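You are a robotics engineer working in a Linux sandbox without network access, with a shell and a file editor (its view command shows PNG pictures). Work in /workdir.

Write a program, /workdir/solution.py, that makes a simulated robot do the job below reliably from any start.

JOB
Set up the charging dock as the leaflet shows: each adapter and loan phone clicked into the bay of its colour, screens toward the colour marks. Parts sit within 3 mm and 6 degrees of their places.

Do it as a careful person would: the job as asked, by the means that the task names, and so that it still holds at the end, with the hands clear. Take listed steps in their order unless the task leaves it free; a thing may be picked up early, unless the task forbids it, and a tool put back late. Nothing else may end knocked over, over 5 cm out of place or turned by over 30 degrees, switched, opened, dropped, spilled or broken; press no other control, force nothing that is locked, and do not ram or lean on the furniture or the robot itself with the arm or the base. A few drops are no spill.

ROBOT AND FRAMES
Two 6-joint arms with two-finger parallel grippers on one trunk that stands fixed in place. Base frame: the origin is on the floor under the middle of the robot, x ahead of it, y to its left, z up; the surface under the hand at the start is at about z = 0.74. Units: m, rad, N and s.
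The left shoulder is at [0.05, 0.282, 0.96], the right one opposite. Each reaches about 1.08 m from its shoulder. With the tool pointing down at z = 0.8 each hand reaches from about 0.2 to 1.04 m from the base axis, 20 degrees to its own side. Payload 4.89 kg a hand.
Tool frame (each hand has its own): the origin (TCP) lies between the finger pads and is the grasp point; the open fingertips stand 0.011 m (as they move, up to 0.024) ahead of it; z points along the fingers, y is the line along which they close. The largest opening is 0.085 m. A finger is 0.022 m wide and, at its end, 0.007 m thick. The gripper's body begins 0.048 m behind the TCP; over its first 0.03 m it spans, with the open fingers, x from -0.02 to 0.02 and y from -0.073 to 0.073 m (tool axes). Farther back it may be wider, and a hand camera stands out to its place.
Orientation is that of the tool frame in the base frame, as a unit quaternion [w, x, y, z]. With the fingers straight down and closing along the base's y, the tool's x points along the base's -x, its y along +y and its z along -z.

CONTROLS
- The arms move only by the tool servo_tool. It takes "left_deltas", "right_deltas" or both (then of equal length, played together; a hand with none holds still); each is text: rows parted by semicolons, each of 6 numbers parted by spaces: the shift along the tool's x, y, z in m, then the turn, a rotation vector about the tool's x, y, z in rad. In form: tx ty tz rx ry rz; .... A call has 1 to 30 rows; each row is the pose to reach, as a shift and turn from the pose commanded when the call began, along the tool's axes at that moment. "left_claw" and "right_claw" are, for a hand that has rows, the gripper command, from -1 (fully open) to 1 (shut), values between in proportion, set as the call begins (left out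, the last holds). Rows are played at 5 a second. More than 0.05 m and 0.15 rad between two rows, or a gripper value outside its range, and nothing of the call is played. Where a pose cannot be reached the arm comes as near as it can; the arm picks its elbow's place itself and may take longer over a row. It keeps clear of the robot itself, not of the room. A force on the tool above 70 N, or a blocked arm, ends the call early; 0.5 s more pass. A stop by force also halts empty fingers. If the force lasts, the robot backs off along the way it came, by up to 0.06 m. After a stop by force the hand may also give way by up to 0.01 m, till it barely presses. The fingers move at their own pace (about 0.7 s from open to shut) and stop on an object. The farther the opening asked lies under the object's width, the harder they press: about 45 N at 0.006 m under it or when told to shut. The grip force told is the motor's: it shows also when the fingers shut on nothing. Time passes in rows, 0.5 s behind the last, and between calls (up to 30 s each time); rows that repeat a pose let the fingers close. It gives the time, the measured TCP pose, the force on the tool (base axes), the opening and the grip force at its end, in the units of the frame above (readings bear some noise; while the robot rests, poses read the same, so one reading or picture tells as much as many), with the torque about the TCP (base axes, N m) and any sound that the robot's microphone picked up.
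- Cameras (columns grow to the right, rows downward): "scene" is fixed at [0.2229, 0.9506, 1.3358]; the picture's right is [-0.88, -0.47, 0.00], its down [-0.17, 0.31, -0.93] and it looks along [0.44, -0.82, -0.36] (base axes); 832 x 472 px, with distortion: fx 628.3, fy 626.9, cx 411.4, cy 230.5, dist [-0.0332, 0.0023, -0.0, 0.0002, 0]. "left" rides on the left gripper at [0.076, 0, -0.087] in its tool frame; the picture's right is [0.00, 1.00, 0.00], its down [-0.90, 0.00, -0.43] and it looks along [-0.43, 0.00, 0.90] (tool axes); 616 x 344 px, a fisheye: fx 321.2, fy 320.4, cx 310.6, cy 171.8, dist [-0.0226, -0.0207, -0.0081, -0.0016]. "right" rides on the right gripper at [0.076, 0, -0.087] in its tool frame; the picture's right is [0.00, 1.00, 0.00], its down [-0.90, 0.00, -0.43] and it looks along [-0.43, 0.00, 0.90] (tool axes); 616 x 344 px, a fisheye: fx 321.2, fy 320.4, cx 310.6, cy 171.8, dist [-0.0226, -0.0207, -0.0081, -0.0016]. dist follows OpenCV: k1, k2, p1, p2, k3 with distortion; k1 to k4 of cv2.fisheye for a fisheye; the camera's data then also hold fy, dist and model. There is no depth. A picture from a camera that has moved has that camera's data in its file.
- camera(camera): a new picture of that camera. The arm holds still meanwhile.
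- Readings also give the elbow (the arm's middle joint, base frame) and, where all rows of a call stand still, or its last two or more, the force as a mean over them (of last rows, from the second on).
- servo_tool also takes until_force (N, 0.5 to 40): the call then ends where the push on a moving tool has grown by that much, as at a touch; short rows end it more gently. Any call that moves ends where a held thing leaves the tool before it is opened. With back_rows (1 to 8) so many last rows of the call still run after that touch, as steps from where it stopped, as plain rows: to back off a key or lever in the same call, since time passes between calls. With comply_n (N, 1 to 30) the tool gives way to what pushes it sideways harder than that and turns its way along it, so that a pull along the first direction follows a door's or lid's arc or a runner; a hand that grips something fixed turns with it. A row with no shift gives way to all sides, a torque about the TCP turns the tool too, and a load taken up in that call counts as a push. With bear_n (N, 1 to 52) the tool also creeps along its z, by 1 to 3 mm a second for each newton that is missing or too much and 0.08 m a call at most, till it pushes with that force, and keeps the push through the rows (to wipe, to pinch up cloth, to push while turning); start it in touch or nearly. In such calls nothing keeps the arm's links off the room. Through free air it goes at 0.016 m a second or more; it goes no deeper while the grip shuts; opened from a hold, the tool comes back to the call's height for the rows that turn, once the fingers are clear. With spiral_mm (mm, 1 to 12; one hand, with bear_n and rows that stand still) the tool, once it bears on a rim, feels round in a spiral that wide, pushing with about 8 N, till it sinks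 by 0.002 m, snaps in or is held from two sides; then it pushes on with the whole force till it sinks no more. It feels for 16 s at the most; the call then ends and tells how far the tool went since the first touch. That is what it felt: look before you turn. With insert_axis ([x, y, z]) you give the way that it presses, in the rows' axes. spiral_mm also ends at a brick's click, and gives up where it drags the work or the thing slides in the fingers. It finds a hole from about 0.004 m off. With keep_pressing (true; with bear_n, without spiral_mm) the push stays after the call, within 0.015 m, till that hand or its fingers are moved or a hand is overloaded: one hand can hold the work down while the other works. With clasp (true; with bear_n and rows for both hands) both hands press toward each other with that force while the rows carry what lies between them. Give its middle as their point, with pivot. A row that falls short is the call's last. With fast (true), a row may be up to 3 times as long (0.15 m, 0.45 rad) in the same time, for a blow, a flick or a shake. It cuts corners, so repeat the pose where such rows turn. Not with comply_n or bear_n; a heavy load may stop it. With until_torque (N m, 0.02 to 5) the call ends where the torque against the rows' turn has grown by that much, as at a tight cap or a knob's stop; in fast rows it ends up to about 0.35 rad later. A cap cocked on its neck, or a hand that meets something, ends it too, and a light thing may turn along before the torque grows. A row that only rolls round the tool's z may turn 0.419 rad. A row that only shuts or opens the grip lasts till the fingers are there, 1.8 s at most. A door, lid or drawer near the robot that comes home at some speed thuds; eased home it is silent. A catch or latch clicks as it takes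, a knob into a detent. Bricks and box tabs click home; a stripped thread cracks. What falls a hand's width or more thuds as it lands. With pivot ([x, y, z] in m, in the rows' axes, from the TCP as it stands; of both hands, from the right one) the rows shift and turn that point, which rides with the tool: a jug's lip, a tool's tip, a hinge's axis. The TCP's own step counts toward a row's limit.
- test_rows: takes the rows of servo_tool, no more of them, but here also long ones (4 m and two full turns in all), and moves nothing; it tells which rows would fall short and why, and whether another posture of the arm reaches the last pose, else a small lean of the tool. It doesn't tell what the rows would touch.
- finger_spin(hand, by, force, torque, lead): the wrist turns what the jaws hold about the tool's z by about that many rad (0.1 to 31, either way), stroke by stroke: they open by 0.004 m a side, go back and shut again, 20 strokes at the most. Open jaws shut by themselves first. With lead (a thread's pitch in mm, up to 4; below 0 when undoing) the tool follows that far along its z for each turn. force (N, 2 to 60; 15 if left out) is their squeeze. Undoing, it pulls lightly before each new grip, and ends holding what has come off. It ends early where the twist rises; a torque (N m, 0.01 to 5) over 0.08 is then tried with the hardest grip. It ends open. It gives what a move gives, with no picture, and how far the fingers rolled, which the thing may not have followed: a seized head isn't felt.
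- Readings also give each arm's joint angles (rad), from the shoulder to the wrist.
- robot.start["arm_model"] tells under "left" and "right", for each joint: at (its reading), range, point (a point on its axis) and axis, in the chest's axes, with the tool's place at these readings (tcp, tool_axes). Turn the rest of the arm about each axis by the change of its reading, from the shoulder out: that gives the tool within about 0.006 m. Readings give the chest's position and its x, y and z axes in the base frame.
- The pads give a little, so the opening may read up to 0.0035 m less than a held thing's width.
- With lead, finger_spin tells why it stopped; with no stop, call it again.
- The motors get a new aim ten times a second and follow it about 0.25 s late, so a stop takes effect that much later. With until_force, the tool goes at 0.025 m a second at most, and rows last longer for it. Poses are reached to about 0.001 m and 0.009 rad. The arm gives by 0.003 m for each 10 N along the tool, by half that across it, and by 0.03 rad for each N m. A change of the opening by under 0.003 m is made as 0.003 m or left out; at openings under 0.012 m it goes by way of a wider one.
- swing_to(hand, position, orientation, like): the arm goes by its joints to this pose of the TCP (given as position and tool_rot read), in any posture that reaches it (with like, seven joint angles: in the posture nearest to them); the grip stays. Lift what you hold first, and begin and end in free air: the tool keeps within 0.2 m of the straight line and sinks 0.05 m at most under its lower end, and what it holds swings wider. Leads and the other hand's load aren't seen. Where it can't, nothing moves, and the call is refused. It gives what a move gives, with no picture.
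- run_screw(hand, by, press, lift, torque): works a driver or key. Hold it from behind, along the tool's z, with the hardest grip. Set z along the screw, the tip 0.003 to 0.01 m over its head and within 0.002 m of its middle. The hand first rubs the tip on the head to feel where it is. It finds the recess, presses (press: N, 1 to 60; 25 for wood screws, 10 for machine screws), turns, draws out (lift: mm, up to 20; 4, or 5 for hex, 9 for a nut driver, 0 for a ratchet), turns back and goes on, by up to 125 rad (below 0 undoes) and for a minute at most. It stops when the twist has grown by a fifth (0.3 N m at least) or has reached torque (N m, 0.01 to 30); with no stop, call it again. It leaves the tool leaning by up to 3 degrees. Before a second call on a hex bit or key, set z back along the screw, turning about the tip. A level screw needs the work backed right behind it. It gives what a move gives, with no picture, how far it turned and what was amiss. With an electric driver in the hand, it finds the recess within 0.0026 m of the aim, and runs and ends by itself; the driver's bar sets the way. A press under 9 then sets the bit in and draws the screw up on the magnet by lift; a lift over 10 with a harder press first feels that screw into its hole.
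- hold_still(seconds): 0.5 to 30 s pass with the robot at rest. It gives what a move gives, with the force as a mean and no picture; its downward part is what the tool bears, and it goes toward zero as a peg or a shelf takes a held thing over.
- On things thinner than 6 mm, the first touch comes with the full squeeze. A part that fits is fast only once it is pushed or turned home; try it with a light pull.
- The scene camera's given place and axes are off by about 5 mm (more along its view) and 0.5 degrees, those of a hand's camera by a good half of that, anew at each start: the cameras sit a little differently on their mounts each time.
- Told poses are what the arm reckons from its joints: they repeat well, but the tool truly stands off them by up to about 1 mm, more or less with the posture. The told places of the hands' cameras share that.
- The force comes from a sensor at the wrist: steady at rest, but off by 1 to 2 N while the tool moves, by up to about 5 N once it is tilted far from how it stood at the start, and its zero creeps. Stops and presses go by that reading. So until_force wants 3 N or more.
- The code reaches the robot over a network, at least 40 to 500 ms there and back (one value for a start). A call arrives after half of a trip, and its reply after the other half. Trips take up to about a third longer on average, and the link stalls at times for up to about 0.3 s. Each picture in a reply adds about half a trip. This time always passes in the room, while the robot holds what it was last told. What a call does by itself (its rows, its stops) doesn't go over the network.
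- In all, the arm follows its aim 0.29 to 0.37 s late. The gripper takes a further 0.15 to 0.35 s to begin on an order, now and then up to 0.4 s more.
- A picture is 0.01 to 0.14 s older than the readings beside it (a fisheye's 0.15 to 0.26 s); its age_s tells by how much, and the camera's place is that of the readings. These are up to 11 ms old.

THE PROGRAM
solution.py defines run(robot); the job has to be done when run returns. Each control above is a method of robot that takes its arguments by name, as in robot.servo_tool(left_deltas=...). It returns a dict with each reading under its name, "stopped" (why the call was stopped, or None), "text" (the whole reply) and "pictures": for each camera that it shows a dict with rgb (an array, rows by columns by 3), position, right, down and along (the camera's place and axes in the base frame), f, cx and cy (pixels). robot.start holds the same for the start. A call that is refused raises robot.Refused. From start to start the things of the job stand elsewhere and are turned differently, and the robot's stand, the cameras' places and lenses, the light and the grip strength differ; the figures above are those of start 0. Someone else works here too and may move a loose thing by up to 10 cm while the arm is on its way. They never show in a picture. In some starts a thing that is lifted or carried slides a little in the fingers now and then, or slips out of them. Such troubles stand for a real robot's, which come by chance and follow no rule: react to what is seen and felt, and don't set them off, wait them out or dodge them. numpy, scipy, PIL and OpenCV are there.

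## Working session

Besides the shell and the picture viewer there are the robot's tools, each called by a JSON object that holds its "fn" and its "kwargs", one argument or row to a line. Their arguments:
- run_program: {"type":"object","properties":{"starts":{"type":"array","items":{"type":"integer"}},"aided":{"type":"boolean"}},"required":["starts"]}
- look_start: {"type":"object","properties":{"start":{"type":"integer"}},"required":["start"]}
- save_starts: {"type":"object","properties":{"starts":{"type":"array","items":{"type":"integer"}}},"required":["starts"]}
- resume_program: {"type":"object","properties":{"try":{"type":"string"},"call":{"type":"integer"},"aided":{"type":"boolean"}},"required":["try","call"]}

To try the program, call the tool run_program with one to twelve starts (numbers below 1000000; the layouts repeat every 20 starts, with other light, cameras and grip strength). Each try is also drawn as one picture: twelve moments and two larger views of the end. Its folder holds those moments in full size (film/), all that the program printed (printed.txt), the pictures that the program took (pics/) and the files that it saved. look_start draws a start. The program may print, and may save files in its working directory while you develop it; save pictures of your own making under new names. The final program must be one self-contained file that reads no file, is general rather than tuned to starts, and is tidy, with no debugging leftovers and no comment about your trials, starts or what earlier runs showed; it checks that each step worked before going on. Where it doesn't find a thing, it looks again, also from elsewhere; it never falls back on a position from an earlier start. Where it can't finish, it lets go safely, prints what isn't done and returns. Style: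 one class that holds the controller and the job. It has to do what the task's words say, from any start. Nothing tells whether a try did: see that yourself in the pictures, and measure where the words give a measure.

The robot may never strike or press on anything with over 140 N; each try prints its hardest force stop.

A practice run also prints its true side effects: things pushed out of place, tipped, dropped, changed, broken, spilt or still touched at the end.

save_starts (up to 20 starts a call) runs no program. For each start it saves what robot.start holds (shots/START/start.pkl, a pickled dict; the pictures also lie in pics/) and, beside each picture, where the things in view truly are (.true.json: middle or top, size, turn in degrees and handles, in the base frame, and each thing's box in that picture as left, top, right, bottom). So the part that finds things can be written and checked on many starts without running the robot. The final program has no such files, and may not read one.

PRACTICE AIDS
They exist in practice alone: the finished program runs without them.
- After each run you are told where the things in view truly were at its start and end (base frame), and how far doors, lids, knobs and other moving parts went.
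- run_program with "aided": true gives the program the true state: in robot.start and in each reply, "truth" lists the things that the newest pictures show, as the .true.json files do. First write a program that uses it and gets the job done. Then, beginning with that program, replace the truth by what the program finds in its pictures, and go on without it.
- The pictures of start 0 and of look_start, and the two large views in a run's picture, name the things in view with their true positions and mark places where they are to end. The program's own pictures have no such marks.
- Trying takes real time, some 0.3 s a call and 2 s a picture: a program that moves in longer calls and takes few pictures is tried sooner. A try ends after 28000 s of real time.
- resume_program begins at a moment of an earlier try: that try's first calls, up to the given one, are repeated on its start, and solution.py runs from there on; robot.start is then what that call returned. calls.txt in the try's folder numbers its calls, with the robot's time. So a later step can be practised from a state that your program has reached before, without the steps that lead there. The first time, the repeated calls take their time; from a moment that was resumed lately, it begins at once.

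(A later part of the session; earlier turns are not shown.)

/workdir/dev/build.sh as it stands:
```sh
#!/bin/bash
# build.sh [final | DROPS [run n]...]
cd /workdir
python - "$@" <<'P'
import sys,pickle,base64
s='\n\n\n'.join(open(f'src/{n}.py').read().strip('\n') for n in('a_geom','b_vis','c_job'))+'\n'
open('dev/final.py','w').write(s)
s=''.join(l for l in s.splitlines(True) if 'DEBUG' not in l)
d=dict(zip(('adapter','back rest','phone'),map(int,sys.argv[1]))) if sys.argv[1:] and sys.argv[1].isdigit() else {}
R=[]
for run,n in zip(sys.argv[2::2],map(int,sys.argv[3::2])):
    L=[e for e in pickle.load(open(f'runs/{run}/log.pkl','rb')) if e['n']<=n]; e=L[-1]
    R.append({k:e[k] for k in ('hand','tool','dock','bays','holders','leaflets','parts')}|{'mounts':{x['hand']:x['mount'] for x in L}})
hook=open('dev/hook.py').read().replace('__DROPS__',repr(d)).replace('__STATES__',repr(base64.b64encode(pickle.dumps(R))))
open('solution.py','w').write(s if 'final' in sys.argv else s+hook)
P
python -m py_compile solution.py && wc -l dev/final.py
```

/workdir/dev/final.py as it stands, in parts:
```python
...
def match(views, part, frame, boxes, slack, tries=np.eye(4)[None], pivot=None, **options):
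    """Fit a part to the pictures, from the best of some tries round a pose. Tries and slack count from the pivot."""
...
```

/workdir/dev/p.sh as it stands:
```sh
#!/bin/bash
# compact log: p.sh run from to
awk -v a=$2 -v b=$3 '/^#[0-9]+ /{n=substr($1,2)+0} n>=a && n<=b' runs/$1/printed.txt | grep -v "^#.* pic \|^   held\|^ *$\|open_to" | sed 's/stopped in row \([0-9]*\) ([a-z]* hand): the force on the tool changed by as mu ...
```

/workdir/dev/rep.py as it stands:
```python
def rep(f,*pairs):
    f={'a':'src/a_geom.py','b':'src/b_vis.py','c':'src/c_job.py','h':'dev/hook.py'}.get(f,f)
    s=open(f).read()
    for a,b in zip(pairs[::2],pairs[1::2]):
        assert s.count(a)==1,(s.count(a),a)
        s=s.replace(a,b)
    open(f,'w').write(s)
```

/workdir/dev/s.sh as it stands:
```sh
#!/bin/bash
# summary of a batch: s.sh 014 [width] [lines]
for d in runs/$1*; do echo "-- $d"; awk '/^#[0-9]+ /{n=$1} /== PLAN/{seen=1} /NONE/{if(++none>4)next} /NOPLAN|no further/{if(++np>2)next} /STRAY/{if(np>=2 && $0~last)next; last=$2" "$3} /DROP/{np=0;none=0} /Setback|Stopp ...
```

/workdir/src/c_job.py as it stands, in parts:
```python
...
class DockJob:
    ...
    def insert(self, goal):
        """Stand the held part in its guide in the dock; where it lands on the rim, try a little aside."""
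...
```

```bash
cd /workdir && for s in 19 8 9 5; do dev/s.sh 021_start$s 130 70 | grep -v " DROP \|CHANGED" | sed 's/ spot \[[^]]*\]//; s/ w [0-9]* gap [0-9]*//; s/ cost [0-9.]*//; s/ x \[.*z \[[^]]*\]//; s/ [0-9.]*s$//'; done; dev/s.sh 021_start0 130 200 | tail -n +52 | grep -v " DROP \|CHANGED" | sed 's/ spot \[[^]]*\]//; s/ w [0-9]* gap [0-9]*//; s/ cost [0-9.]*//; s/ x \[.*z \[[^]]*\]//; s/ [0-9.]*s$//'
```

```text
-- runs/021_start19
#171 STRAY white adapter 3 q 0.76 ([0.539, -0.112, 0.745], 80.0, 90) TRUE [0.4 -0
#171 PLAN white adapter right bite 6.4 tilts 60 30 VIA [-75 0 -14 -0 0 0]
#184 REAL SLIP
#211 STRAY white adapter 3 q 0.80 ([0.592, -0.076, 0.745], 3.0, 90) TRUE [-0.1 -0.2 0] 
#211 PLAN green adapter right bite 11.0 tilts 0 0 VIA [-75 0 -14 -0 0 0]
#251 STRAY green adapter 3 q 0.79 ([0.57, -0.158, 0.745], 0.0, 90) TRUE [0.5 -0.2 0.1
#251 PLAN green adapter right bite 6.4 tilts 60 30 VIA [-75 0 -14 -0 0 0]
#264 REAL SLIP
#291 STRAY green adapter 3 q 0.85 ([0.584, -0.124, 0.745], 171.0, 90) TRUE [0.6 -
#291 PLAN green adapter right bite 4.6 tilts 45 45 VIA [-75 0 -14 -0 0 0]
#338 PLAN white adapter right bite 6.4 tilts 60 30 VIA [-75 0 -14 -0 0 0]
#368 REAL SLIP
#394 STRAY white adapter 3 q 0.86 ([0.608, -0.032, 0.752], -90.0, 0) TRUE [0.9 -0.2 0] 0/0
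#437 REAL SLIP
#470 STRAY back rest 6 q 0.77 ([0.561, -0.187, 0.745], -89.0, 90) TRUE [0.1 0.3 0.7] 
#470 PLAN back rest right bite 5.0 tilts 45 45 VIA [38 132 0 0 0 180]
#576 STRAY back rest 5 q 0.83 ([0.566, -0.249, 0.745], -90.0, 90) TRUE [-0.2 0 0.7] 90/90
#576 PLAN back rest right bite 2.2 tilts 15 15 VIA [-69 22 -7 27 -87 27]
#586 REAL SLIP
#619 STRAY back rest 6 q 0.78 ([0.591, -0.248, 0.745], -75.0, 90) TRUE [0.8 -0.1 0.
#619 PLAN back rest right bite 7.5 tilts 0 0 VIA [-69 22 -7 27 -87 27]
#636 PLAN back rest left bite 5.0 tilts 45 45 VIA [38 132 0 0 0 180]
#701 the back rest was missed by the fingers.
#734 STRAY back rest 6 q 0.87 ([0.613, -0.04, 0.751], -85.0, 103) TRUE [1.3 
#734 PLAN back rest left bite 5.2 tilts 32 45 VIA [38 132 0 0 0 180]
#748 the back rest is upside down.
#786 STRAY back rest 6 q 0.80 ([0.612, -0.041, 0.751], -85.0, 103) TRUE [0.
#786 PLAN back rest left bite 5.2 tilts 32 45 VIA [38 132 0 0 0 180]
#800 the back rest is upside down.
#838 STRAY back rest 6 q 0.80 ([0.612, -0.04, 0.751], -85.0, 103) TRUE [0.5
#890 PLAN back rest right bite 6.0 tilts 2 15 VIA [-69 22 -7 27 -87 27]
#909 PLAN back rest left bite 5.0 tilts 45 45 VIA [38 -132 0 0 0 180]
#924 the back rest is upside down.
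#964 STRAY back rest 6 q 0.75 ([0.536, 0.0, 0.745], 125.0, 90) TRUE [0.2 -0.1 0.8] 90/
#964 PLAN back rest right bite 5.0 tilts 45 45 VIA [38 -132 0 0 0 180]
#1066 STRAY green phone 6 q 0.90 ([0.609, 0.079, 0.754], 0.0, 90) TRUE [0.6 0.2 1] 90/
#1066 NOPLAN green phone
#1066 PLAN green phone left bite 3.6 tilts 19 0 VIA [-182 -0 -9 -0 90 0]
#1082 the green phone had to be laid down anew.
#1114 STRAY green phone 6 q 0.75 ([0.518, 0.0, 0.744], -90.0, 90) TRUE [0.7 0.1 -0.5] 90/
#1114 PLAN green phone right bite 5.3 tilts 45 45
#1219 STRAY white phone 6 q 0.26 ([0.735, 0.135, 0.802], -85.0, 0) NONE
#1231 STRAY white phone 6 q 0.84 ([0.666, 0.132, 0.834], -90.0, 0) TRUE [-67.2 -2.7 32.
#1240 REAL SLIP
#1278 STRAY white phone 6 q 0.84 ([0.734, 0.141, 0.802], -85.0, 0) TRUE [0.8 -0.4 0.1] 0
-- runs/021_start8
#100 STRAY red adapter 3 q 0.89 ([0.758, 0.023, 0.752], 66.0, 0) TRUE [-0.2 0.4 0.1
#196 STRAY white adapter 3 q 0.75 ([0.697, -0.075, 0.745], 92.0, 90) TRUE [-0.3 1 0] 90
#196 PLAN white adapter right bite 4.7 tilts 30 60 VIA [-75 0 -14 0 0 -0]
#343 STRAY back rest 6 q 0.80 ([0.768, -0.249, 0.75], 12.0, 98) TRUE [0
#343 PLAN back rest right bite 5.2 tilts 37 45 VIA [38 132 0 -0 0 180]
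#451 the back rest did not find its way in.
#493 STRAY back rest 6 q 0.72 ([0.721, 0.085, 0.745], -90.0, 90) TRUE [-0 0.6 0.8] 90
#493 PLAN back rest left bite 2.8 tilts 0 0 VIA [-69 22 -12 107 34 -107]
#498 the back rest is not where it was.
#536 STRAY back rest 6 q 0.69 ([0.669, 0.136, 0.745], -91.0, 90) TRUE [0.4 0.6 0.8] 90
#611 STRAY back rest 6 q 0.80 ([0.83, -0.267, 0.745], -74.0, 90) TRUE [-0.3 1 0.7]
#611 PLAN back rest left bite 1.9 tilts 45 45
#678 NOPLAN back rest
#678 PLAN back rest right bite 4.0 tilts 0 0 VIA [-62 -0 -7 0 -90 -0]
#694 the back rest had to be laid down anew.
#726 STRAY back rest 6 q 0.83 ([0.689, -0.051, 0.745], -90.0, 90) TRUE [-0.1 0.9 1.5] 90
#726 PLAN back rest right bite 5.0 tilts 45 45 VIA [38 -132 0 -0 0 180]
#879 STRAY white phone 6 q 0.84 ([0.748, -0.421, 0.751], 50.0, 90) TRUE [-
#879 NOPLAN white phone
#879 PLAN white phone right bite 3.3 tilts 21 15 VIA [-182 0 -9 0 90 0]
#898 the white phone had to be laid down anew.
#931 STRAY white phone 6 q 0.76 ([0.669, -0.05, 0.744], -90.0, 90) TRUE [0.1 1.4 -0.4] 90/90
#931 PLAN white phone right bite 7.8 tilts 0 0 VIA [-69 36 -9 107 34 -107]
#950 PLAN white phone right bite 5.3 tilts 45 45
#1027 STRAY yellow phone 6 q 0.77 ([0.736, 0.018, 0.802], -90.0, 0) TRUE [0.6 0.8 0.2] 0/
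-- runs/021_start9
#132 STRAY green adapter 3 q 0.91 ([0.648, -0.046, 0.745], 171.0, 90) TRUE [0 -0.8
#132 NOPLAN green adapter
#132 PLAN green adapter right bite 5.1 tilts 0 0 VIA [-74 9 -9 76 65 -76]
#149 the green adapter had to be laid down anew.
#175 STRAY green adapter 3 q 0.84 ([0.614, -0.003, 0.745], 170.0, 90) TRUE [0.1 -0.8
#245 STRAY white adapter 3 q 0.83 ([0.685, -0.103, 0.759], 155.0, 90) TRUE [0.3 -0.8 0
#245 PLAN white adapter right bite 4.6 tilts 45 45 VIA [-75 -80 -14 -0 0 -0]
#293 PLAN green adapter left bite 6.4 tilts 60 30 VIA [-75 0 -14 -0 0 -0]
#413 STRAY back rest 6 q 0.80 ([0.659, -0.236, 0.745], -110.0, 90) TRUE [0.1 -0.8 0
#413 PLAN back rest right bite 5.0 tilts 45 45 VIA [38 132 0 -0 -0 180]
#547 STRAY back rest 6 q 0.45 ([0.724, 0.044, 0.792], -90.0, 2) TRUE [-118.1 -17
#547 NOPLAN back rest
#547 NOPLAN back rest
#615 PLAN back rest left bite 6.2 tilts 0 45 VIA [-138 0 4 35 85 35]
#635 the back rest had to be laid down anew.
#667 PLAN back rest left bite 2.0 tilts 60 30
#671 the back rest is not where it was.
#703 PLAN back rest left bite 2.0 tilts 60 30
#788 STRAY green phone 6 q 0.89 ([0.567, -0.057, 0.744], -65.0, 90) TRUE [0.2
#788 PLAN green phone left bite 5.3 tilts 45 45 VIA [26 -44 18 -0 -0 180]
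#824 the green phone was missed by the fingers.
#857 STRAY green phone 6 q 0.87 ([0.633, -0.036, 0.753], 86.0, 98) TRU
#867 REAL SLIP
#899 STRAY green phone 6 q 0.85 ([0.638, -0.038, 0.753], 87.0, 98) TRU
#946 STRAY red phone 6 q 0.85 ([0.734, 0.266, 0.805], -93.0, 36) TRUE [0
-- runs/021_start5
#102 STRAY red adapter 3 q 0.67 ([0.65, -0.001, 0.745], 96.0, 90) TRUE [1 -0.4 0] 90/90
#135 REAL SLIP
#135 the white adapter did not click home.
#161 STRAY white adapter 3 q 0.71 ([0.718, -0.032, 0.771], 90.0, 38) TRUE [0.4
#161 PLAN red adapter left bite 4.7 tilts 30 60 VIA [-75 0 -14 -0 0 0]
#222 STRAY red adapter 3 q 0.76 ([0.6, 0.125, 0.745], 168.0, 90) TRUE [0.8 0.8 0.1] 90
#250 REAL SLIP
#250 the green adapter did not click home.
#277 STRAY green adapter 3 q 0.84 ([0.718, 0.056, 0.771], -90.0, 36) TRUE [
#317 PLAN white adapter left bite 8.0 tilts 2 45 VIA [-75 -40 -14 -0 0 0]
#397 the green adapter did not click home.
#424 STRAY green adapter 3 q 0.84 ([0.718, 0.056, 0.771], -90.0, 41) TRU
#424 PLAN red adapter left bite 4.6 tilts 45 45 VIA [-75 0 -14 -0 0 0]
#473 PLAN green adapter left bite 8.0 tilts 3 45 VIA [-75 0 -14 -0 0 0]
#567 STRAY back rest 6 q 0.79 ([0.604, -0.089, 0.745], -95.0, 90) TRUE [0.4 -0.8 0.8]
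#567 PLAN back rest left bite 5.0 tilts 45 45 VIA [38 44 0 -0 0 180]
#665 STRAY back rest 6 q 0.72 ([0.61, -0.016, 0.745], -23.0, 90) TRUE [0.5 0.2 0
#665 PLAN back rest left bite 5.0 tilts 45 45 VIA [38 44 0 -0 0 180]
#875 STRAY white phone 5 q 0.88 ([0.571, 0.265, 0.769], 84.0, 90) TRUE [0.5 -
#875 NOPLAN white phone
#875 PLAN white phone left bite 11.0 tilts 30 61 VIA [-136 -0 -13 -0 15 0]
#892 the white phone had to be laid down anew.
#925 STRAY white phone 6 q 0.78 ([0.626, 0.092, 0.752], -93.0, 83) TRUE 
#925 PLAN white phone left bite 7.8 tilts 7 0 VIA [-69 36 -10 107 34 -107]
#944 PLAN white phone left bite 5.3 tilts 45 45
#1021 STRAY yellow phone 6 q 0.74 ([0.679, 0.148, 0.816], -92.0, 0) TRUE [1.2 -0 0.2] 0/0
#1171 PLAN back rest left bite 5.0 tilts 45 45 VIA [38 132 0 0 -0 180]
#1187 REAL SLIP
#1219 STRAY back rest 6 q 0.86 ([0.725, -0.103, 0.745], 0.0, 90) TRUE [-0.5 -0.2 1.7
#1219 PLAN back rest right bite 5.0 tilts 45 45 VIA [38 132 0 0 -0 180]
#1236 there is no free way for the right hand.
#1275 STRAY back rest 6 q 0.87 ([0.725, -0.103, 0.745], 0.0, 90) TRUE [-0.5 0.2 1.7] 90
#1323 STRAY yellow phone 6 q 0.75 ([0.843, 0.135, 0.758], -31.0, 90) TRUE [0 -0.2 -0.4
#1323 PLAN yellow phone left bite 6.4 tilts 15 15 VIA [-38 40 -10 127 0 -127]
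#1334 REAL SLIP
#1373 STRAY yellow phone 6 q 0.78 ([0.841, 0.143, 0.757], -39.0, 99) TRUE [-
#1373 PLAN yellow phone right bite 6.1 tilts 10 15 VIA [-69 -355 -9 -107 34 107]
#1394 PLAN yellow phone right bite 5.3 tilts 45 45
#1423 PLAN back rest right bite 5.0 tilts 45 45 VIA [38 -132 0 0 -0 180]
#1451 PLAN back rest right bite 1.9 tilts 45 45
#1466 there is no free way for the right hand.
#1505 STRAY back rest 6 q 0.72 ([0.739, 0.07, 0.745], 125.0, 90) TRUE [-0.9 0.5 0.
#1505 PLAN back rest right bite 1.9 tilts 45 45
#1521 there is no free way for the right hand.
#1560 STRAY back rest 6 q 0.66 ([0.739, 0.069, 0.745], 125.0, 90) TRUE [-0.6 -0.5 
#1560 PLAN back rest right bite 2.0 tilts 60 30
#1576 there is no free way for the right hand.
#1616 STRAY back rest 6 q 0.72 ([0.739, 0.07, 0.745], 125.0, 90) TRUE [-0.7 0.3 0.
#1630 STRAY back rest 6 q 0.72 ([0.739, 0.07, 0.745], 125.0, 90) TRUE [-0.7 0.2 0.
#1630 PLAN back rest right bite 1.9 tilts 45 45
#1646 there is no free way for the right hand.
#1690 STRAY back rest 6 q 0.73 ([0.881, 0.082, 0.792], 90.0, 3) TRUE [-1.2 0.4 0.1] 
#1690 PLAN back rest right bite 1.9 tilts 45 45
#1706 there is no free way for the right hand.
#1708 REAL SLIP
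#1741 STRAY back rest 6 q 0.71 ([0.742, 0.077, 0.745], 128.0, 90) TRUE [-0.6 -0.2 
#1741 PLAN back rest right bite 2.0 tilts 60 30
#1756 REAL SLIP
```

```bash
cd /workdir && dev/p.sh 021_start5 116 136 | cut -c1-190; echo; dev/p.sh 021_start5 232 251 | cut -c1-190
```

```text
#116 insert l {'uf': 6} [0.7055, -0.0321, 0.8009] [0.2, -0.2, 0.6] 0.026   TRUE [-1.   0.3  2.6] 3/0
   see_held white adapter [ 0.3  0.2  0.  -0.  -0.   0. ] [0.88 0.9 ]
   see_dock [-0.1  0.1  0.9 -0.  -0.   0. ] 1.00
#118 insert l {'uf': 6} [0.7055, -0.032, 0.7959] [0.1, -0.1, 0.0] 0.026   TRUE [-1.4 -0.1  1.5] 4/1
#119 insert l {'uf': 12} [0.7058, -0.032, 0.7921] [0.2, -0.3, 1.2] 0.026 STOP9  TRUE [-1.6  0.   2.3] 3/0
#120 insert l  [0.7055, -0.0319, 0.8042] [0.1, -0.1, -0.3] 0.026   TRUE [-1.3 -0.   1.2] 3/0
   see_held white adapter [-0.5 -0.  -0.  -0.   0.  -0. ] [0.84 0.85]
   see_dock [-0.2  0.1  0.7 -0.  -0.   0. ] 1.00
#122 insert l {'uf': 6} [0.7055, -0.0318, 0.7998] [0.3, -0.4, 0.4] 0.026   TRUE [-0.8 -0.1  1.7] 3/0
   see_held white adapter [ 0.1 -0.3  0.  -0.  -0.  -0. ] [0.85 0.9 ]
   see_dock [-0.2 -0.1  0.9 -0.  -0.   0. ] 1.00
#124 insert l {'uf': 6} [0.704, -0.0319, 0.7968] [0.0, -0.2, 0.0] 0.026   TRUE [-0.6  0.1  1.6] 4/0
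#125 insert l {'uf': 12} [0.7044, -0.0321, 0.7919] [0.5, -0.2, 0.8] 0.026 STOP9  TRUE [-1.   0.3  2.5] 4/0
#127 release l  [0.7045, -0.0328, 0.8364] [0.3, -0.5, -0.3] 0.034   
#128 travel l  [0.7126, -0.0317, 0.8233] [-0.1, -0.3, 0.2] 0.0336   
   see_part white adapter [ 2.  -0.1  0.  -0.  -0.  -0.4] q 0.59 TRUE [ 2.5  0.3 -2.5] 39/0
#131 finish l  [0.7157, -0.0319, 0.8151] [-0.2, -0.3, 0.4] 0.0149   
#132 finish l {'uf': 6} [0.7158, -0.0323, 0.8031] [-0.2, 0.1, 1.6] 0.0149 STOP7  
#133 press l {'bear_n': 28} [0.7161, -0.0328, 0.8027] [-7.2, 4.1, 28.0] 0.0161   
#134 press l {'bear_n': 38} [0.7162, -0.0331, 0.8025] [-11.5, 4.2, 37.8] 0.0163   
#135 finish l  [0.716, -0.0326, 0.827] [0.1, 0.1, -0.4] 0.0149 stopped in row 5 (left hand): the held thing left the tool; the commanded p  
   LOSE white adapter did not click home q 0.59 TRUE [ 2.5  0.3 -2.5] 39/0
Setback: the white adapter did not click home.

#232 pick l {'uf': 15} [0.6478, 0.1764, 0.814] [0.3, -0.4, -0.4] 0.026   TRUE [ 1.6 -0.6  0.6] 0/0
   see_held green adapter [-0.4  0.4 -0.   0.   0.   0.1] [0.86 0.86]
#234 travel l  [0.6971, 0.0853, 0.8167] [0.2, 0.3, -0.5] 0.026   TRUE [-0.8  0.3 -0. ] 0/0
#235 travel l  [0.7082, 0.0551, 0.8169] [0.1, 0.2, -0.1] 0.026   TRUE [-1.4 -0.6  0.7] 1/1
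   see_held green adapter [-0.4 -0.7 -1.9 -0.   0.2  0. ] [0.89 0.95]
   see_dock [-0.2 -0.   0.6  0.  -0.   0. ] 1.00
#237 insert l {'uf': 6} [0.7077, 0.0554, 0.8001] [0.1, -0.4, 0.3] 0.026   TRUE [-0.3 -0.2  2.4] 0/0
   see_held green adapter [-0.2  0.2  0.   0.   0.   0. ] [0.9 0.9]
   see_dock [-0.2  0.1  0.8  0.  -0.   0. ] 1.00
#239 insert l {'uf': 6} [0.7083, 0.0561, 0.7966] [-0.2, -0.3, 0.1] 0.026   TRUE [-0.8 -0.   1.9] 0/0
#240 insert l {'uf': 12} [0.7084, 0.0559, 0.7916] [-0.4, -0.8, 1.5] 0.026 STOP9  TRUE [-0.9  0.2  1.9] 0/0
#242 release l  [0.708, 0.0559, 0.8365] [0.0, -0.1, -0.6] 0.0336   
#243 travel l  [0.7138, 0.0558, 0.8223] [0.2, -0.3, -0.2] 0.0336   
   see_part green adapter [ 2.3 -0.5 -0.  -0.  -0.   0.6] q 0.59 TRUE [ 2.   0.7 -2.1] 36/0
#246 finish l  [0.7156, 0.0549, 0.815] [0.0, -0.4, 0.1] 0.0149   
#247 finish l {'uf': 6} [0.7164, 0.0548, 0.803] [0.5, -0.3, 0.9] 0.0149 STOP7  
#248 press l {'bear_n': 28} [0.7161, 0.0543, 0.8024] [-7.5, 2.4, 28.7] 0.0151   
#249 press l {'bear_n': 38} [0.7162, 0.054, 0.8022] [-7.6, 1.4, 36.5] 0.0161   
#250 finish l  [0.7166, 0.055, 0.8292] [0.1, -0.3, -0.7] 0.0149 stopped in row 4 (left hand): the held thing left the tool; the commanded p  
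   LOSE green adapter did not click home q 0.59 TRUE [ 2.   0.7 -2.1] 36/0
Setback: the green adapter did not click home.
```

```bash
cd /workdir && cat > dev/t32.py <<'E'
import re,sys,glob,numpy as np
# descent of each insertion: travel from the last hover to the stop, true error
R={}
for run in sorted(sum([glob.glob(f'runs/{a}*') for a in sys.argv[1:]],[])):
    prev=None
    for l in open(run+'/printed.txt'):
        m=re.match(r"#(\d+) insert \w \{'until_force': (\d+)\} \[([^]]*)\].*TRUE \[([^]]*)\] (\d+)",l)
        if not m: continue
        z=float(m[3].split(',')[2]); e=np.array(m[4].split(),float)
        if m[2]!='6': R.setdefault(m[2],[]).append((round((prev-z)*1000,1),round((prev-z)*1000-pe[2],1),pe.tolist(),int(m[5]),run[5:],m[1]))
        prev,pe=z,e
for k,v in R.items():
    v.sort(); d=np.array([x[0] for x in v]); E=np.array([x[2] for x in v]); E=E[abs(E).max(1)<8]
    print('push',k,len(v),'hist',dict(zip(*[a.tolist() for a in np.unique(np.floor(d),return_counts=True)])),'err mean',E.mean(0).round(2),'sd',E.std(0).round(2))
    for x in v:
        if x[0]<{'12':7.5,'8':10,'7':6.5}[k]: print('   ',*x)
E
python dev/t32.py 016 017 018 019 020 021
```

```text
push 12 112 hist {2.0: 2, 3.0: 10, 4.0: 9, 5.0: 2, 6.0: 4, 7.0: 47, 8.0: 30, 9.0: 8} err mean [-0.49  0.18  0.73] sd [0.8  0.84 0.83]
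    2.3 1.5 [-0.0, 0.2, 0.8] 0 021_start2 270
    2.6 1.2 [-1.5, 1.1, 1.4] 2 019_start14 84
    3.2 1.5 [-1.7, 0.8, 1.7] 3 020_start12 125
    3.2 3.3 [0.6, 1.0, -0.1] 0 021_start2 276
    3.3 1.3 [-0.0, -0.0, 2.0] 1 021_start5 300
    3.4 1.7 [-1.5, -0.4, 1.7] 3 019_start16 372
    3.4 1.8 [-2.0, 0.8, 1.6] 3 020_start8 260
    3.4 1.8 [-0.2, 0.2, 1.6] 1 021_start5 294
    3.4 2.0 [-1.4, 1.3, 1.4] 2 020_start14 83
    3.7 2.8 [-0.5, -0.0, 0.9] 7 021_start5 380
    3.8 1.9 [-2.0, 1.2, 1.9] 3 020_start8 254
    3.8 2.3 [-1.4, -0.1, 1.5] 3 021_start5 119
    4.0 1.9 [-1.7, 0.9, 2.1] 3 020_start12 131
    4.0 2.0 [-1.7, 1.1, 2.0] 3 019_start14 78
    4.0 2.2 [-0.3, 0.1, 1.8] 4 021_start19 87
    4.1 3.0 [-1.1, -0.3, 1.1] 3 019_start16 366
    4.2 1.3 [-1.6, 0.3, 2.9] 6 021_start5 386
    4.4 1.9 [-0.8, -0.4, 2.5] 4 021_start19 81
    4.4 6.3 [0.0, 0.6, -1.9] 3 016_start13 127
    4.6 3.1 [-1.4, 0.4, 1.5] 2 020_start14 77
    4.9 3.3 [-0.6, 0.1, 1.6] 4 021_start5 125
    5.0 3.1 [-0.8, -0.0, 1.9] 0 021_start5 240
    5.6 7.4 [0.7, -1.2, -1.8] 1 016_start3 245
    6.2 5.6 [-0.6, -0.0, 0.6] 1 019_start4 219
    6.7 7.1 [-0.0, -0.6, -0.4] 0 020_start12 302
    6.9 6.7 [-0.5, 1.2, 0.2] 0 016_start1 121
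    6.9 7.0 [0.2, -0.6, -0.1] 0 021_start9 82
    7.0 6.4 [-1.3, -1.3, 0.6] 0 019_start4 84
    7.2 6.5 [1.4, 1.4, 0.7] 1 019_start17 115
    7.2 6.6 [-0.4, 0.2, 0.6] 0 016_start11 209
    7.2 6.7 [0.7, 0.8, 0.5] 0 016_start11 256
    7.2 7.1 [-0.3, 1.4, 0.1] 0 019_start17 241
    7.2 7.1 [-0.2, -0.5, 0.1] 0 019_start4 151
    7.2 7.2 [-1.5, 1.1, -0.0] 0 016_start13 153
    7.2 7.3 [-0.2, -1.3, -0.1] 1 020_start7 271
    7.2 7.5 [-0.1, 0.2, -0.3] 0 019_start18 242
    7.3 5.4 [-1.4, 0.6, 1.9] 2 020_start14 89
    7.3 6.5 [0.2, -0.3, 0.8] 1 021_start19 414
    7.4 6.7 [-0.5, 0.3, 0.7] 0 019_start18 172
    7.4 6.9 [1.0, -0.6, 0.5] 1 021_start19 327
    7.4 7.1 [-0.1, 1.3, 0.3] 0 020_start12 78
push 8 203 hist {0.0: 23, 1.0: 29, 2.0: 21, 3.0: 5, 4.0: 6, 5.0: 2, 6.0: 2, 7.0: 1, 8.0: 2, 11.0: 2, 13.0: 2, 14.0: 5, 15.0: 34, 16.0: 48, 17.0: 14, 18.0: 4, 19.0: 2, 22.0: 1} err mean [-0.47 -0.02  0.91] sd [2.03 0.77 1.02]
    0.0 -2.0 [1.5, 0.0, 2.0] 6 016_start11 674
    0.0 -0.6 [-1.3, -0.0, 0.6] 175 016_start10 411
    0.0 -0.4 [-1.5, -0.6, 0.4] 175 016_start10 417
    0.1 -0.3 [-1.9, -0.6, 0.4] 175 016_start10 429
    0.1 0.7 [-1.7, 0.3, -0.6] 2 016_start1 451
    0.4 -2.9 [-1.4, 0.3, 3.3] 7 021_start8 665
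    0.4 0.7 [-4.4, 0.6, -0.3] 14 019_start17 497
    0.4 0.9 [-4.8, 1.5, -0.5] 14 019_start17 491
    0.4 1.1 [-2.2, 0.4, -0.7] 2 016_start1 421
    0.5 0.7 [-5.1, 1.3, -0.2] 14 019_start17 503
    0.5 1.0 [0.1, 1.4, -0.5] 178 016_start6 492
    0.6 0.9 [-5.5, 0.8, -0.3] 14 019_start17 467
    0.6 1.3 [-2.3, 0.2, -0.7] 2 016_start1 433
    0.7 0.8 [-5.4, 1.1, -0.1] 14 019_start17 455
    0.7 0.9 [-4.8, 0.9, -0.2] 14 019_start17 479
    0.8 -0.1 [0.2, 0.1, 0.9] 0 021_start5 774
    0.8 0.2 [-1.4, -0.5, 0.6] 2 016_start10 515
    0.8 0.6 [-1.5, -0.4, 0.2] 180 016_start10 441
    0.8 1.3 [-5.3, 1.5, -0.5] 14 019_start17 461
    0.8 1.4 [-4.7, 1.1, -0.6] 15 019_start17 473
    0.9 0.4 [0.2, -0.1, 0.5] 0 019_start18 537
    0.9 0.5 [-0.7, 1.6, 0.4] 178 016_start6 486
    0.9 0.7 [-2.0, 0.2, 0.2] 2 016_start1 439
    1.0 -0.2 [0.0, -0.5, 1.2] 4 019_start15 457
    1.0 0.5 [-1.2, -0.6, 0.5] 0 019_start15 463
    1.1 -0.0 [-0.6, 0.1, 1.1] 1 021_start2 957
    1.2 0.4 [-0.3, -0.4, 0.8] 1 020_start7 386
    1.2 1.0 [-0.9, -0.2, 0.2] 0 019_start18 549
    1.3 0.2 [-3.0, 0.9, 1.1] 177 021_start8 372
    1.3 0.4 [1.7, 0.5, 0.9] 6 016_start11 662
    1.3 0.6 [-1.6, 0.2, 0.7] 1 021_start2 933
    1.4 -0.4 [-1.3, -0.4, 1.8] 0 021_start0 655
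    1.4 1.4 [-1.9, -0.5, 0.0] 2 016_start10 509
    1.5 0.2 [-1.6, -1.9, 1.3] 0 021_start9 725
    1.5 0.5 [-0.3, -0.2, 1.0] 0 019_start18 561
    1.5 0.5 [-0.2, -0.1, 1.0] 1 019_start18 555
    1.5 0.5 [-0.1, -1.1, 1.0] 179 016_start3 401
    1.5 2.0 [-2.2, -0.0, -0.5] 2 016_start1 427
    1.5 2.0 [-1.8, 0.3, -0.5] 2 016_start1 445
    1.6 0.5 [-1.0, -1.6, 1.1] 0 021_start9 731
    1.6 0.8 [-1.4, 0.1, 0.8] 1 021_start2 951
    1.7 -1.7 [-1.6, 0.3, 3.4] 8 021_start8 641
    1.7 -0.3 [6.4, -0.5, 2.0] 171 021_start8 414
    1.7 0.0 [-0.6, -1.0, 1.7] 179 016_start3 395
    1.7 0.2 [1.2, 0.4, 1.5] 5 016_start11 644
    1.8 0.3 [1.0, 0.2, 1.5] 6 016_start11 650
    1.8 0.4 [-1.0, -0.0, 1.4] 1 021_start2 945
    1.8 0.8 [1.2, 0.8, 1.0] 6 016_start11 656
    1.8 1.3 [-0.2, 0.4, 0.5] 1 019_start18 531
    1.8 1.6 [1.5, 0.2, 0.2] 4 021_start5 768
    1.9 0.4 [-1.4, 0.5, 1.5] 1 021_start2 939
    1.9 1.6 [-1.6, -0.6, 0.3] 180 016_start10 435
    2.0 0.5 [-2.4, 0.3, 1.5] 177 021_start8 366
    2.0 0.5 [0.0, 0.4, 1.5] 1 020_start7 380
    2.0 0.6 [0.8, 0.6, 1.4] 6 016_start11 668
    2.1 0.9 [-1.6, -0.3, 1.2] 1 021_start2 927
    2.1 1.1 [-1.1, -0.7, 1.0] 178 016_start3 425
    2.1 2.2 [0.3, 1.0, -0.1] 1 021_start8 776
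    2.2 0.8 [-0.4, 0.5, 1.4] 4 016_start13 726
    2.2 1.9 [-0.4, -0.3, 0.3] 0 019_start18 543
    2.3 -1.7 [-1.5, 0.3, 4.0] 8 021_start8 653
    2.3 0.8 [-0.8, -1.6, 1.5] 175 016_start3 419
    2.4 0.3 [5.9, -0.8, 2.1] 168 021_start8 432
    2.4 0.9 [-0.6, -1.2, 1.5] 174 016_start3 413
    2.4 1.2 [-1.2, -0.4, 1.2] 0 019_start4 308
    2.5 0.8 [6.7, -1.1, 1.7] 169 021_start8 426
    2.5 1.9 [-2.3, -0.2, 0.6] 175 016_start10 423
    2.6 0.9 [-1.4, -1.0, 1.7] 0 019_start4 302
    2.6 1.4 [-0.9, -1.2, 1.2] 175 016_start3 407
    2.7 2.5 [-1.1, -0.6, 0.2] 179 016_start10 447
    2.8 1.3 [6.7, -0.7, 1.5] 171 021_start8 408
    2.8 1.8 [-1.5, -0.5, 1.0] 0 020_start15 352
    2.9 -0.1 [-2.9, 0.5, 3.0] 0 021_start0 649
    3.2 0.5 [6.3, -1.5, 2.7] 167 021_start8 444
    3.5 1.5 [6.4, -0.9, 2.0] 171 021_start8 402
    3.5 3.3 [-4.6, 0.4, 0.2] 13 019_start17 485
    3.6 1.4 [6.8, -0.7, 2.2] 166 021_start8 450
    3.8 -0.2 [-1.9, -0.4, 4.0] 4 021_start8 635
    4.0 0.3 [-2.5, -0.4, 3.7] 3 021_start8 647
    4.0 0.7 [0.2, -0.5, 3.3] 3 021_start19 518
    4.0 2.6 [6.0, -1.1, 1.4] 169 021_start8 420
    4.1 1.7 [6.2, -1.0, 2.4] 167 021_start8 438
    4.2 -0.3 [-1.5, 0.3, 4.5] 2 021_start8 659
    4.8 1.2 [0.4, -0.4, 3.6] 6 021_start19 690
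    5.0 1.0 [2.1, -0.3, 4.0] 6 021_start19 684
    5.4 4.9 [-0.1, 0.8, 0.5] 180 021_start0 406
    6.8 6.2 [-0.6, 0.6, 0.6] 179 016_start11 493
    6.8 7.5 [-0.1, 1.8, -0.7] 180 016_start6 498
    7.3 6.2 [-1.2, -1.4, 1.1] 178 016_start3 431
    8.3 7.1 [-2.6, 0.7, 1.2] 177 021_start8 378
    8.6 8.1 [5.5, -0.3, 0.5] 170 021_start0 428
push 7 109 hist {0.0: 1, 1.0: 7, 2.0: 8, 3.0: 3, 5.0: 1, 6.0: 15, 7.0: 54, 8.0: 16, 9.0: 1, 10.0: 1, 17.0: 1, 18.0: 1} err mean [-0.32 -0.02  0.11] sd [1.37 0.83 0.48]
    0.3 20.6 [-5.4, 1.2, -20.3] 5 019_start17 713
    1.2 1.3 [-1.5, 0.6, -0.1] 180 016_start13 957
    1.4 0.8 [-0.3, -0.6, 0.6] 0 016_start3 1213
    1.5 1.2 [0.0, -1.2, 0.3] 0 019_start15 913
    1.6 1.1 [-2.0, 0.6, 0.5] 0 019_start14 648
    1.8 1.6 [-2.2, -0.3, 0.2] 0 019_start18 685
    1.9 1.5 [-1.3, 0.6, 0.4] 180 016_start13 963
    1.9 2.2 [-0.1, -0.9, -0.3] 0 018_start10 214
    2.0 1.8 [-1.2, 0.9, 0.2] 179 016_start13 945
    2.1 1.5 [0.0, -0.6, 0.6] 0 018_start10 208
    2.1 2.0 [-2.2, 0.9, 0.1] 0 019_start14 642
    2.3 2.0 [0.6, 0.1, 0.3] 0 019_start16 758
    2.4 2.7 [-1.9, 1.0, -0.3] 180 016_start13 951
    2.4 2.7 [-0.8, -1.2, -0.3] 0 016_start3 1207
    2.7 2.5 [-0.3, -0.0, 0.2] 0 019_start16 764
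    2.9 1.7 [3.8, 0.1, 1.2] 5 016_start11 855
    3.1 3.1 [-1.3, -0.2, 0.0] 1 019_start18 691
    3.3 3.2 [-0.6, -0.1, 0.1] 180 016_start13 939
    3.7 2.3 [-2.5, -0.8, 1.4] 0 021_start9 806
    5.9 25.7 [-5.0, 1.1, -19.8] 6 019_start17 719
    6.1 6.7 [-0.3, 1.3, -0.6] 0 020_start12 575
    6.2 6.4 [-0.2, 0.9, -0.2] 0 020_start17 1080
    6.3 6.7 [0.9, 0.3, -0.4] 0 021_start5 804
    6.4 6.0 [-0.3, -1.3, 0.4] 0 020_start14 589
```

```bash
cd /workdir && cat > dev/t33.py <<'E'
import re,sys,glob,numpy as np
from collections import Counter
R={}
for run in sorted(sum([glob.glob(f'runs/{a}*') for a in sys.argv[1:]],[])):
    n=0
    for l in open(run+'/printed.txt'):
        if l.startswith('== PLAN'): n=0
        m=re.match(r"#(\d+) insert \w \{'until_force': (\d+)\}",l)
        if m and m[2]!='6': n+=1; k=m[2]
        if n and re.match(r"#\d+ (release|press)",l): R.setdefault(k,[]).append(n); n=0
        if n and 'Setback' in l: R.setdefault(k,[]).append(-n); n=0
for k,v in R.items(): print(k,sorted(Counter(v).items()))
E
python dev/t33.py 016 017 018 019 020 021; dev/p.sh 021_start8 622 666 | cut -c1-150 | grep -v "see_dock\|'uf': 6"
```

```text
12 [(1, 84), (2, 2), (3, 8)]
8 [(-9, 2), (-7, 1), (1, 99), (2, 5), (3, 9), (7, 6)]
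7 [(-1, 2), (1, 78), (2, 4), (3, 5), (6, 1)]
#622 pick l  [0.6693, 0.136, 0.762] [0.0, -1.5, 0.5] 0.06   
#623 pick l {'left_claw': 1.0} [0.6696, 0.1357, 0.7629] [-0.4, -1.6, 3.1] 0.048   
#624 pick l {'uf': 15} [0.6698, 0.1359, 0.8069] [0.3, -1.5, -1.1] 0.048   TRUE [-1.3  0.1  0.9] 90/90
   see_held back rest [ 0.  -0.6  0.1 -0.  -0.  -0. ] [0.68 0.76]
#626 travel l  [0.6849, -0.0761, 1.001] [2.4, 0.4, -0.8] 0.048   TRUE [-0.7  0.6 -1.5] 0/0
#627 travel l  [0.6991, -0.0856, 0.8115] [1.9, 0.2, 0.1] 0.048   TRUE [ 0.1  0.1 -1.1] 1/0
   pad_shade 0.41
   see_held back rest [ 3.4  0.  -4.8 -0.1 -3.5 -0.1] [0.51 0.76]
#629 travel l  [0.8048, -0.0942, 0.879] [1.3, 0.2, -0.4] 0.048   TRUE [-1.4  0.6  3.7] 3/0
#630 travel l  [0.805, -0.0943, 0.8375] [1.7, -0.2, -0.2] 0.048   TRUE [-1.6 -0.3  4.2] 3/0
   see_held back rest [ 3.5  0.3  1.   0.  -5.5  0.1] [0.75 0.75]
   see_held back rest [-2.3 -0.1 -0.6 -0.   4.4 -0.1] [0.81 0.77]
#635 insert l {'uf': 8} [0.8047, -0.0945, 0.8092] [2.2, -0.2, 1.3] 0.048 STOP8  TRUE [-1.7 -0.3  3.7] 4/0
#636 insert l  [0.8043, -0.094, 0.821] [1.9, -0.1, -1.1] 0.048   TRUE [-1.2  0.2  4. ] 5/0
   see_held back rest [ 2.6  0.1  0.7  0.  -3.8  0.1] [0.81 0.64]
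   see_held back rest [-0.1 -0.  -0.   0.   0.   0. ] [0.79 0.79]
#641 insert l {'uf': 8} [0.8046, -0.0944, 0.8128] [2.0, -0.3, 0.8] 0.048 STOP6  TRUE [-1.2 -0.2  4. ] 8/0
#642 insert l  [0.8049, -0.094, 0.8242] [1.6, 0.1, -0.6] 0.048   TRUE [-1.4  0.2  3.7] 8/0
   see_held back rest [-0.1 -0.  -0.  -0.   0.   0. ] [0.75 0.78]
   see_held back rest [-3.6 -0.  -0.6 -0.1  5.7  0.1] [0.81 0.88]
#647 insert l {'uf': 8} [0.8054, -0.0945, 0.8087] [2.1, 0.0, 1.6] 0.048 STOP8  TRUE [-1.7 -0.2  3.6] 3/1
#648 insert l  [0.8053, -0.0945, 0.8201] [2.1, -0.4, -0.9] 0.048   TRUE [-1.6 -0.2  4.3] 3/0
   see_held back rest [ 3.3 -0.1  0.9  0.  -5.5 -0. ] [0.76 0.73]
   see_held back rest [ 0.1  0.   0.   0.  -0.   0. ] [0.81 0.81]
#653 insert l {'uf': 8} [0.8053, -0.0933, 0.8125] [2.3, 0.2, 0.9] 0.048 STOP7  TRUE [-0.9  0.6  4.1] 8/1
#654 insert l  [0.8052, -0.0928, 0.8241] [1.7, -0.1, -0.8] 0.048   TRUE [-1.8  0.3  3.6] 8/0
   see_held back rest [ 0.  -0.1 -0.   0.   0.   0. ] [0.8 0.8]
   see_held back rest [-3.4  0.3 -1.  -0.   5.7  0. ] [0.81 0.81]
#659 insert l {'uf': 8} [0.8036, -0.0955, 0.8081] [2.1, 0.0, 0.9] 0.048 STOP8  TRUE [-2.2 -0.2  4.5] 2/1
#660 insert l  [0.8037, -0.0956, 0.8201] [2.1, -0.2, -0.8] 0.048   TRUE [-2.3 -0.1  4.6] 3/0
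   see_held back rest [-0.1 -0.   0.  -0.   0.   0. ] [0.75 0.76]
   see_held back rest [ 3.6 -0.   1.4 -0.  -6.   0. ] [0.75 0.65]
#665 insert l {'uf': 8} [0.8028, -0.0941, 0.8131] [2.3, 0.1, 1.9] 0.048 STOP6  TRUE [-1.3  0.4  3.7] 7/0
#666 insert l  [0.8016, -0.0944, 0.8248] [1.5, 0.1, -0.4] 0.048   TRUE [-1.1 -0.3  4.1] 7/0
```

```bash
cd /workdir && python - <<'E'
import sys; sys.path.insert(0,'dev')
from rep import rep
rep('a','''NUDGES = ((0, 0), (-1.2, 0), (1.2, 0), (0, 1.5), (0, -1.5), (-2.4, 0), (2.4, 0), (0, 3), (0, -3))''',
'''NUDGES = ((0, 0), (1.2, 0), (-1.2, 0), (2.4, 0), (-2.4, 0), (3.6, 0), (0.6, 2), (0.6, -2))''')
rep('c','[2, 3] < kind.entry - 0.0025:','[2, 3] < 0.6 * kind.entry:')
E
dev/build.sh 222; dev/p.sh 021_start9 800 825 | cut -c1-150 | grep -v "see_dock\|'uf': 6"
```

```text
1513 dev/final.py
#800 travel l  [0.6584, -0.0476, 0.861] [-0.8, 1.8, 2.3] 0.058   TRUE [-3.  -0.3 -1.3] 18/18
#801 travel l  [0.6754, -0.0433, 0.8724] [0.2, 2.2, 2.1] 0.058   TRUE [-2.4 -0.8 -1.2] 1/0
   see_held green phone [-0.  -0.5 -2.   0.   0.   0.1] [0.91 0.85]
   see_held green phone [ 0.1  0.1 -0.   0.  -0.  -0. ] [0.79 0.76]
#806 insert l {'uf': 7} [0.695, -0.0434, 0.855] [0.5, 2.4, 4.1] 0.058 STOP7  TRUE [-3.  -1.1  1. ] 0/0
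#807 insert l  [0.6948, -0.0432, 0.8669] [0.0, 2.1, 2.1] 0.058   TRUE [-2.7 -1.2  1.3] 0/0
   see_held green phone [ 0.2 -0.2 -0.   0.  -0.   0. ] [0.83 0.87]
   see_held green phone [-0.1 -0.1  0.  -0.   0.   0. ] [0.8  0.81]
#812 insert l {'uf': 7} [0.6933, -0.0438, 0.8488] [0.2, 1.9, 3.9] 0.058 STOP12TRUE [-2.1 -2.   1.4] 0/0
#814 release l  [0.6937, -0.0436, 0.8938] [0.0, 1.8, 3.0] 0.066   
#815 travel l  [0.6912, -0.0419, 0.9278] [0.1, 2.0, 3.0] 0.066   
#816 travel l  [0.573, 0.0409, 1.0525] [-0.7, 0.2, 0.1] 0.066   
== PLAN green phone right w 58 gap 70 bite 10.7 cost 0.74 tilts 0 0  0.1s
#818 travel l  [0.4204, 0.3798, 1.0621] [0.1, 0.1, 0.5] 0.066   
#820 travel r  [0.7138, -0.0427, 0.9324] [-0.6, 0.6, 1.5] 0.0705   
#821 pick r  [0.7145, -0.0435, 0.9227] [-0.4, 0.4, 1.9] 0.0705   
#822 pick r {'uf': 5} [0.7144, -0.0421, 0.8881] [-0.7, 1.0, 1.8] 0.0705   
#823 pick r  [0.7142, -0.0438, 0.8878] [-0.5, 0.7, 1.4] 0.0705   
#824 pick r {'right_claw': 1.0} [0.7142, -0.0438, 0.8878] [-0.6, 0.9, 1.5] 0.0   
   LOSE green phone was missed by the fingers q 1.00 TRUE [-81.4   7.1 -80.5] 98/0
Setback: the green phone was missed by the fingers.
```

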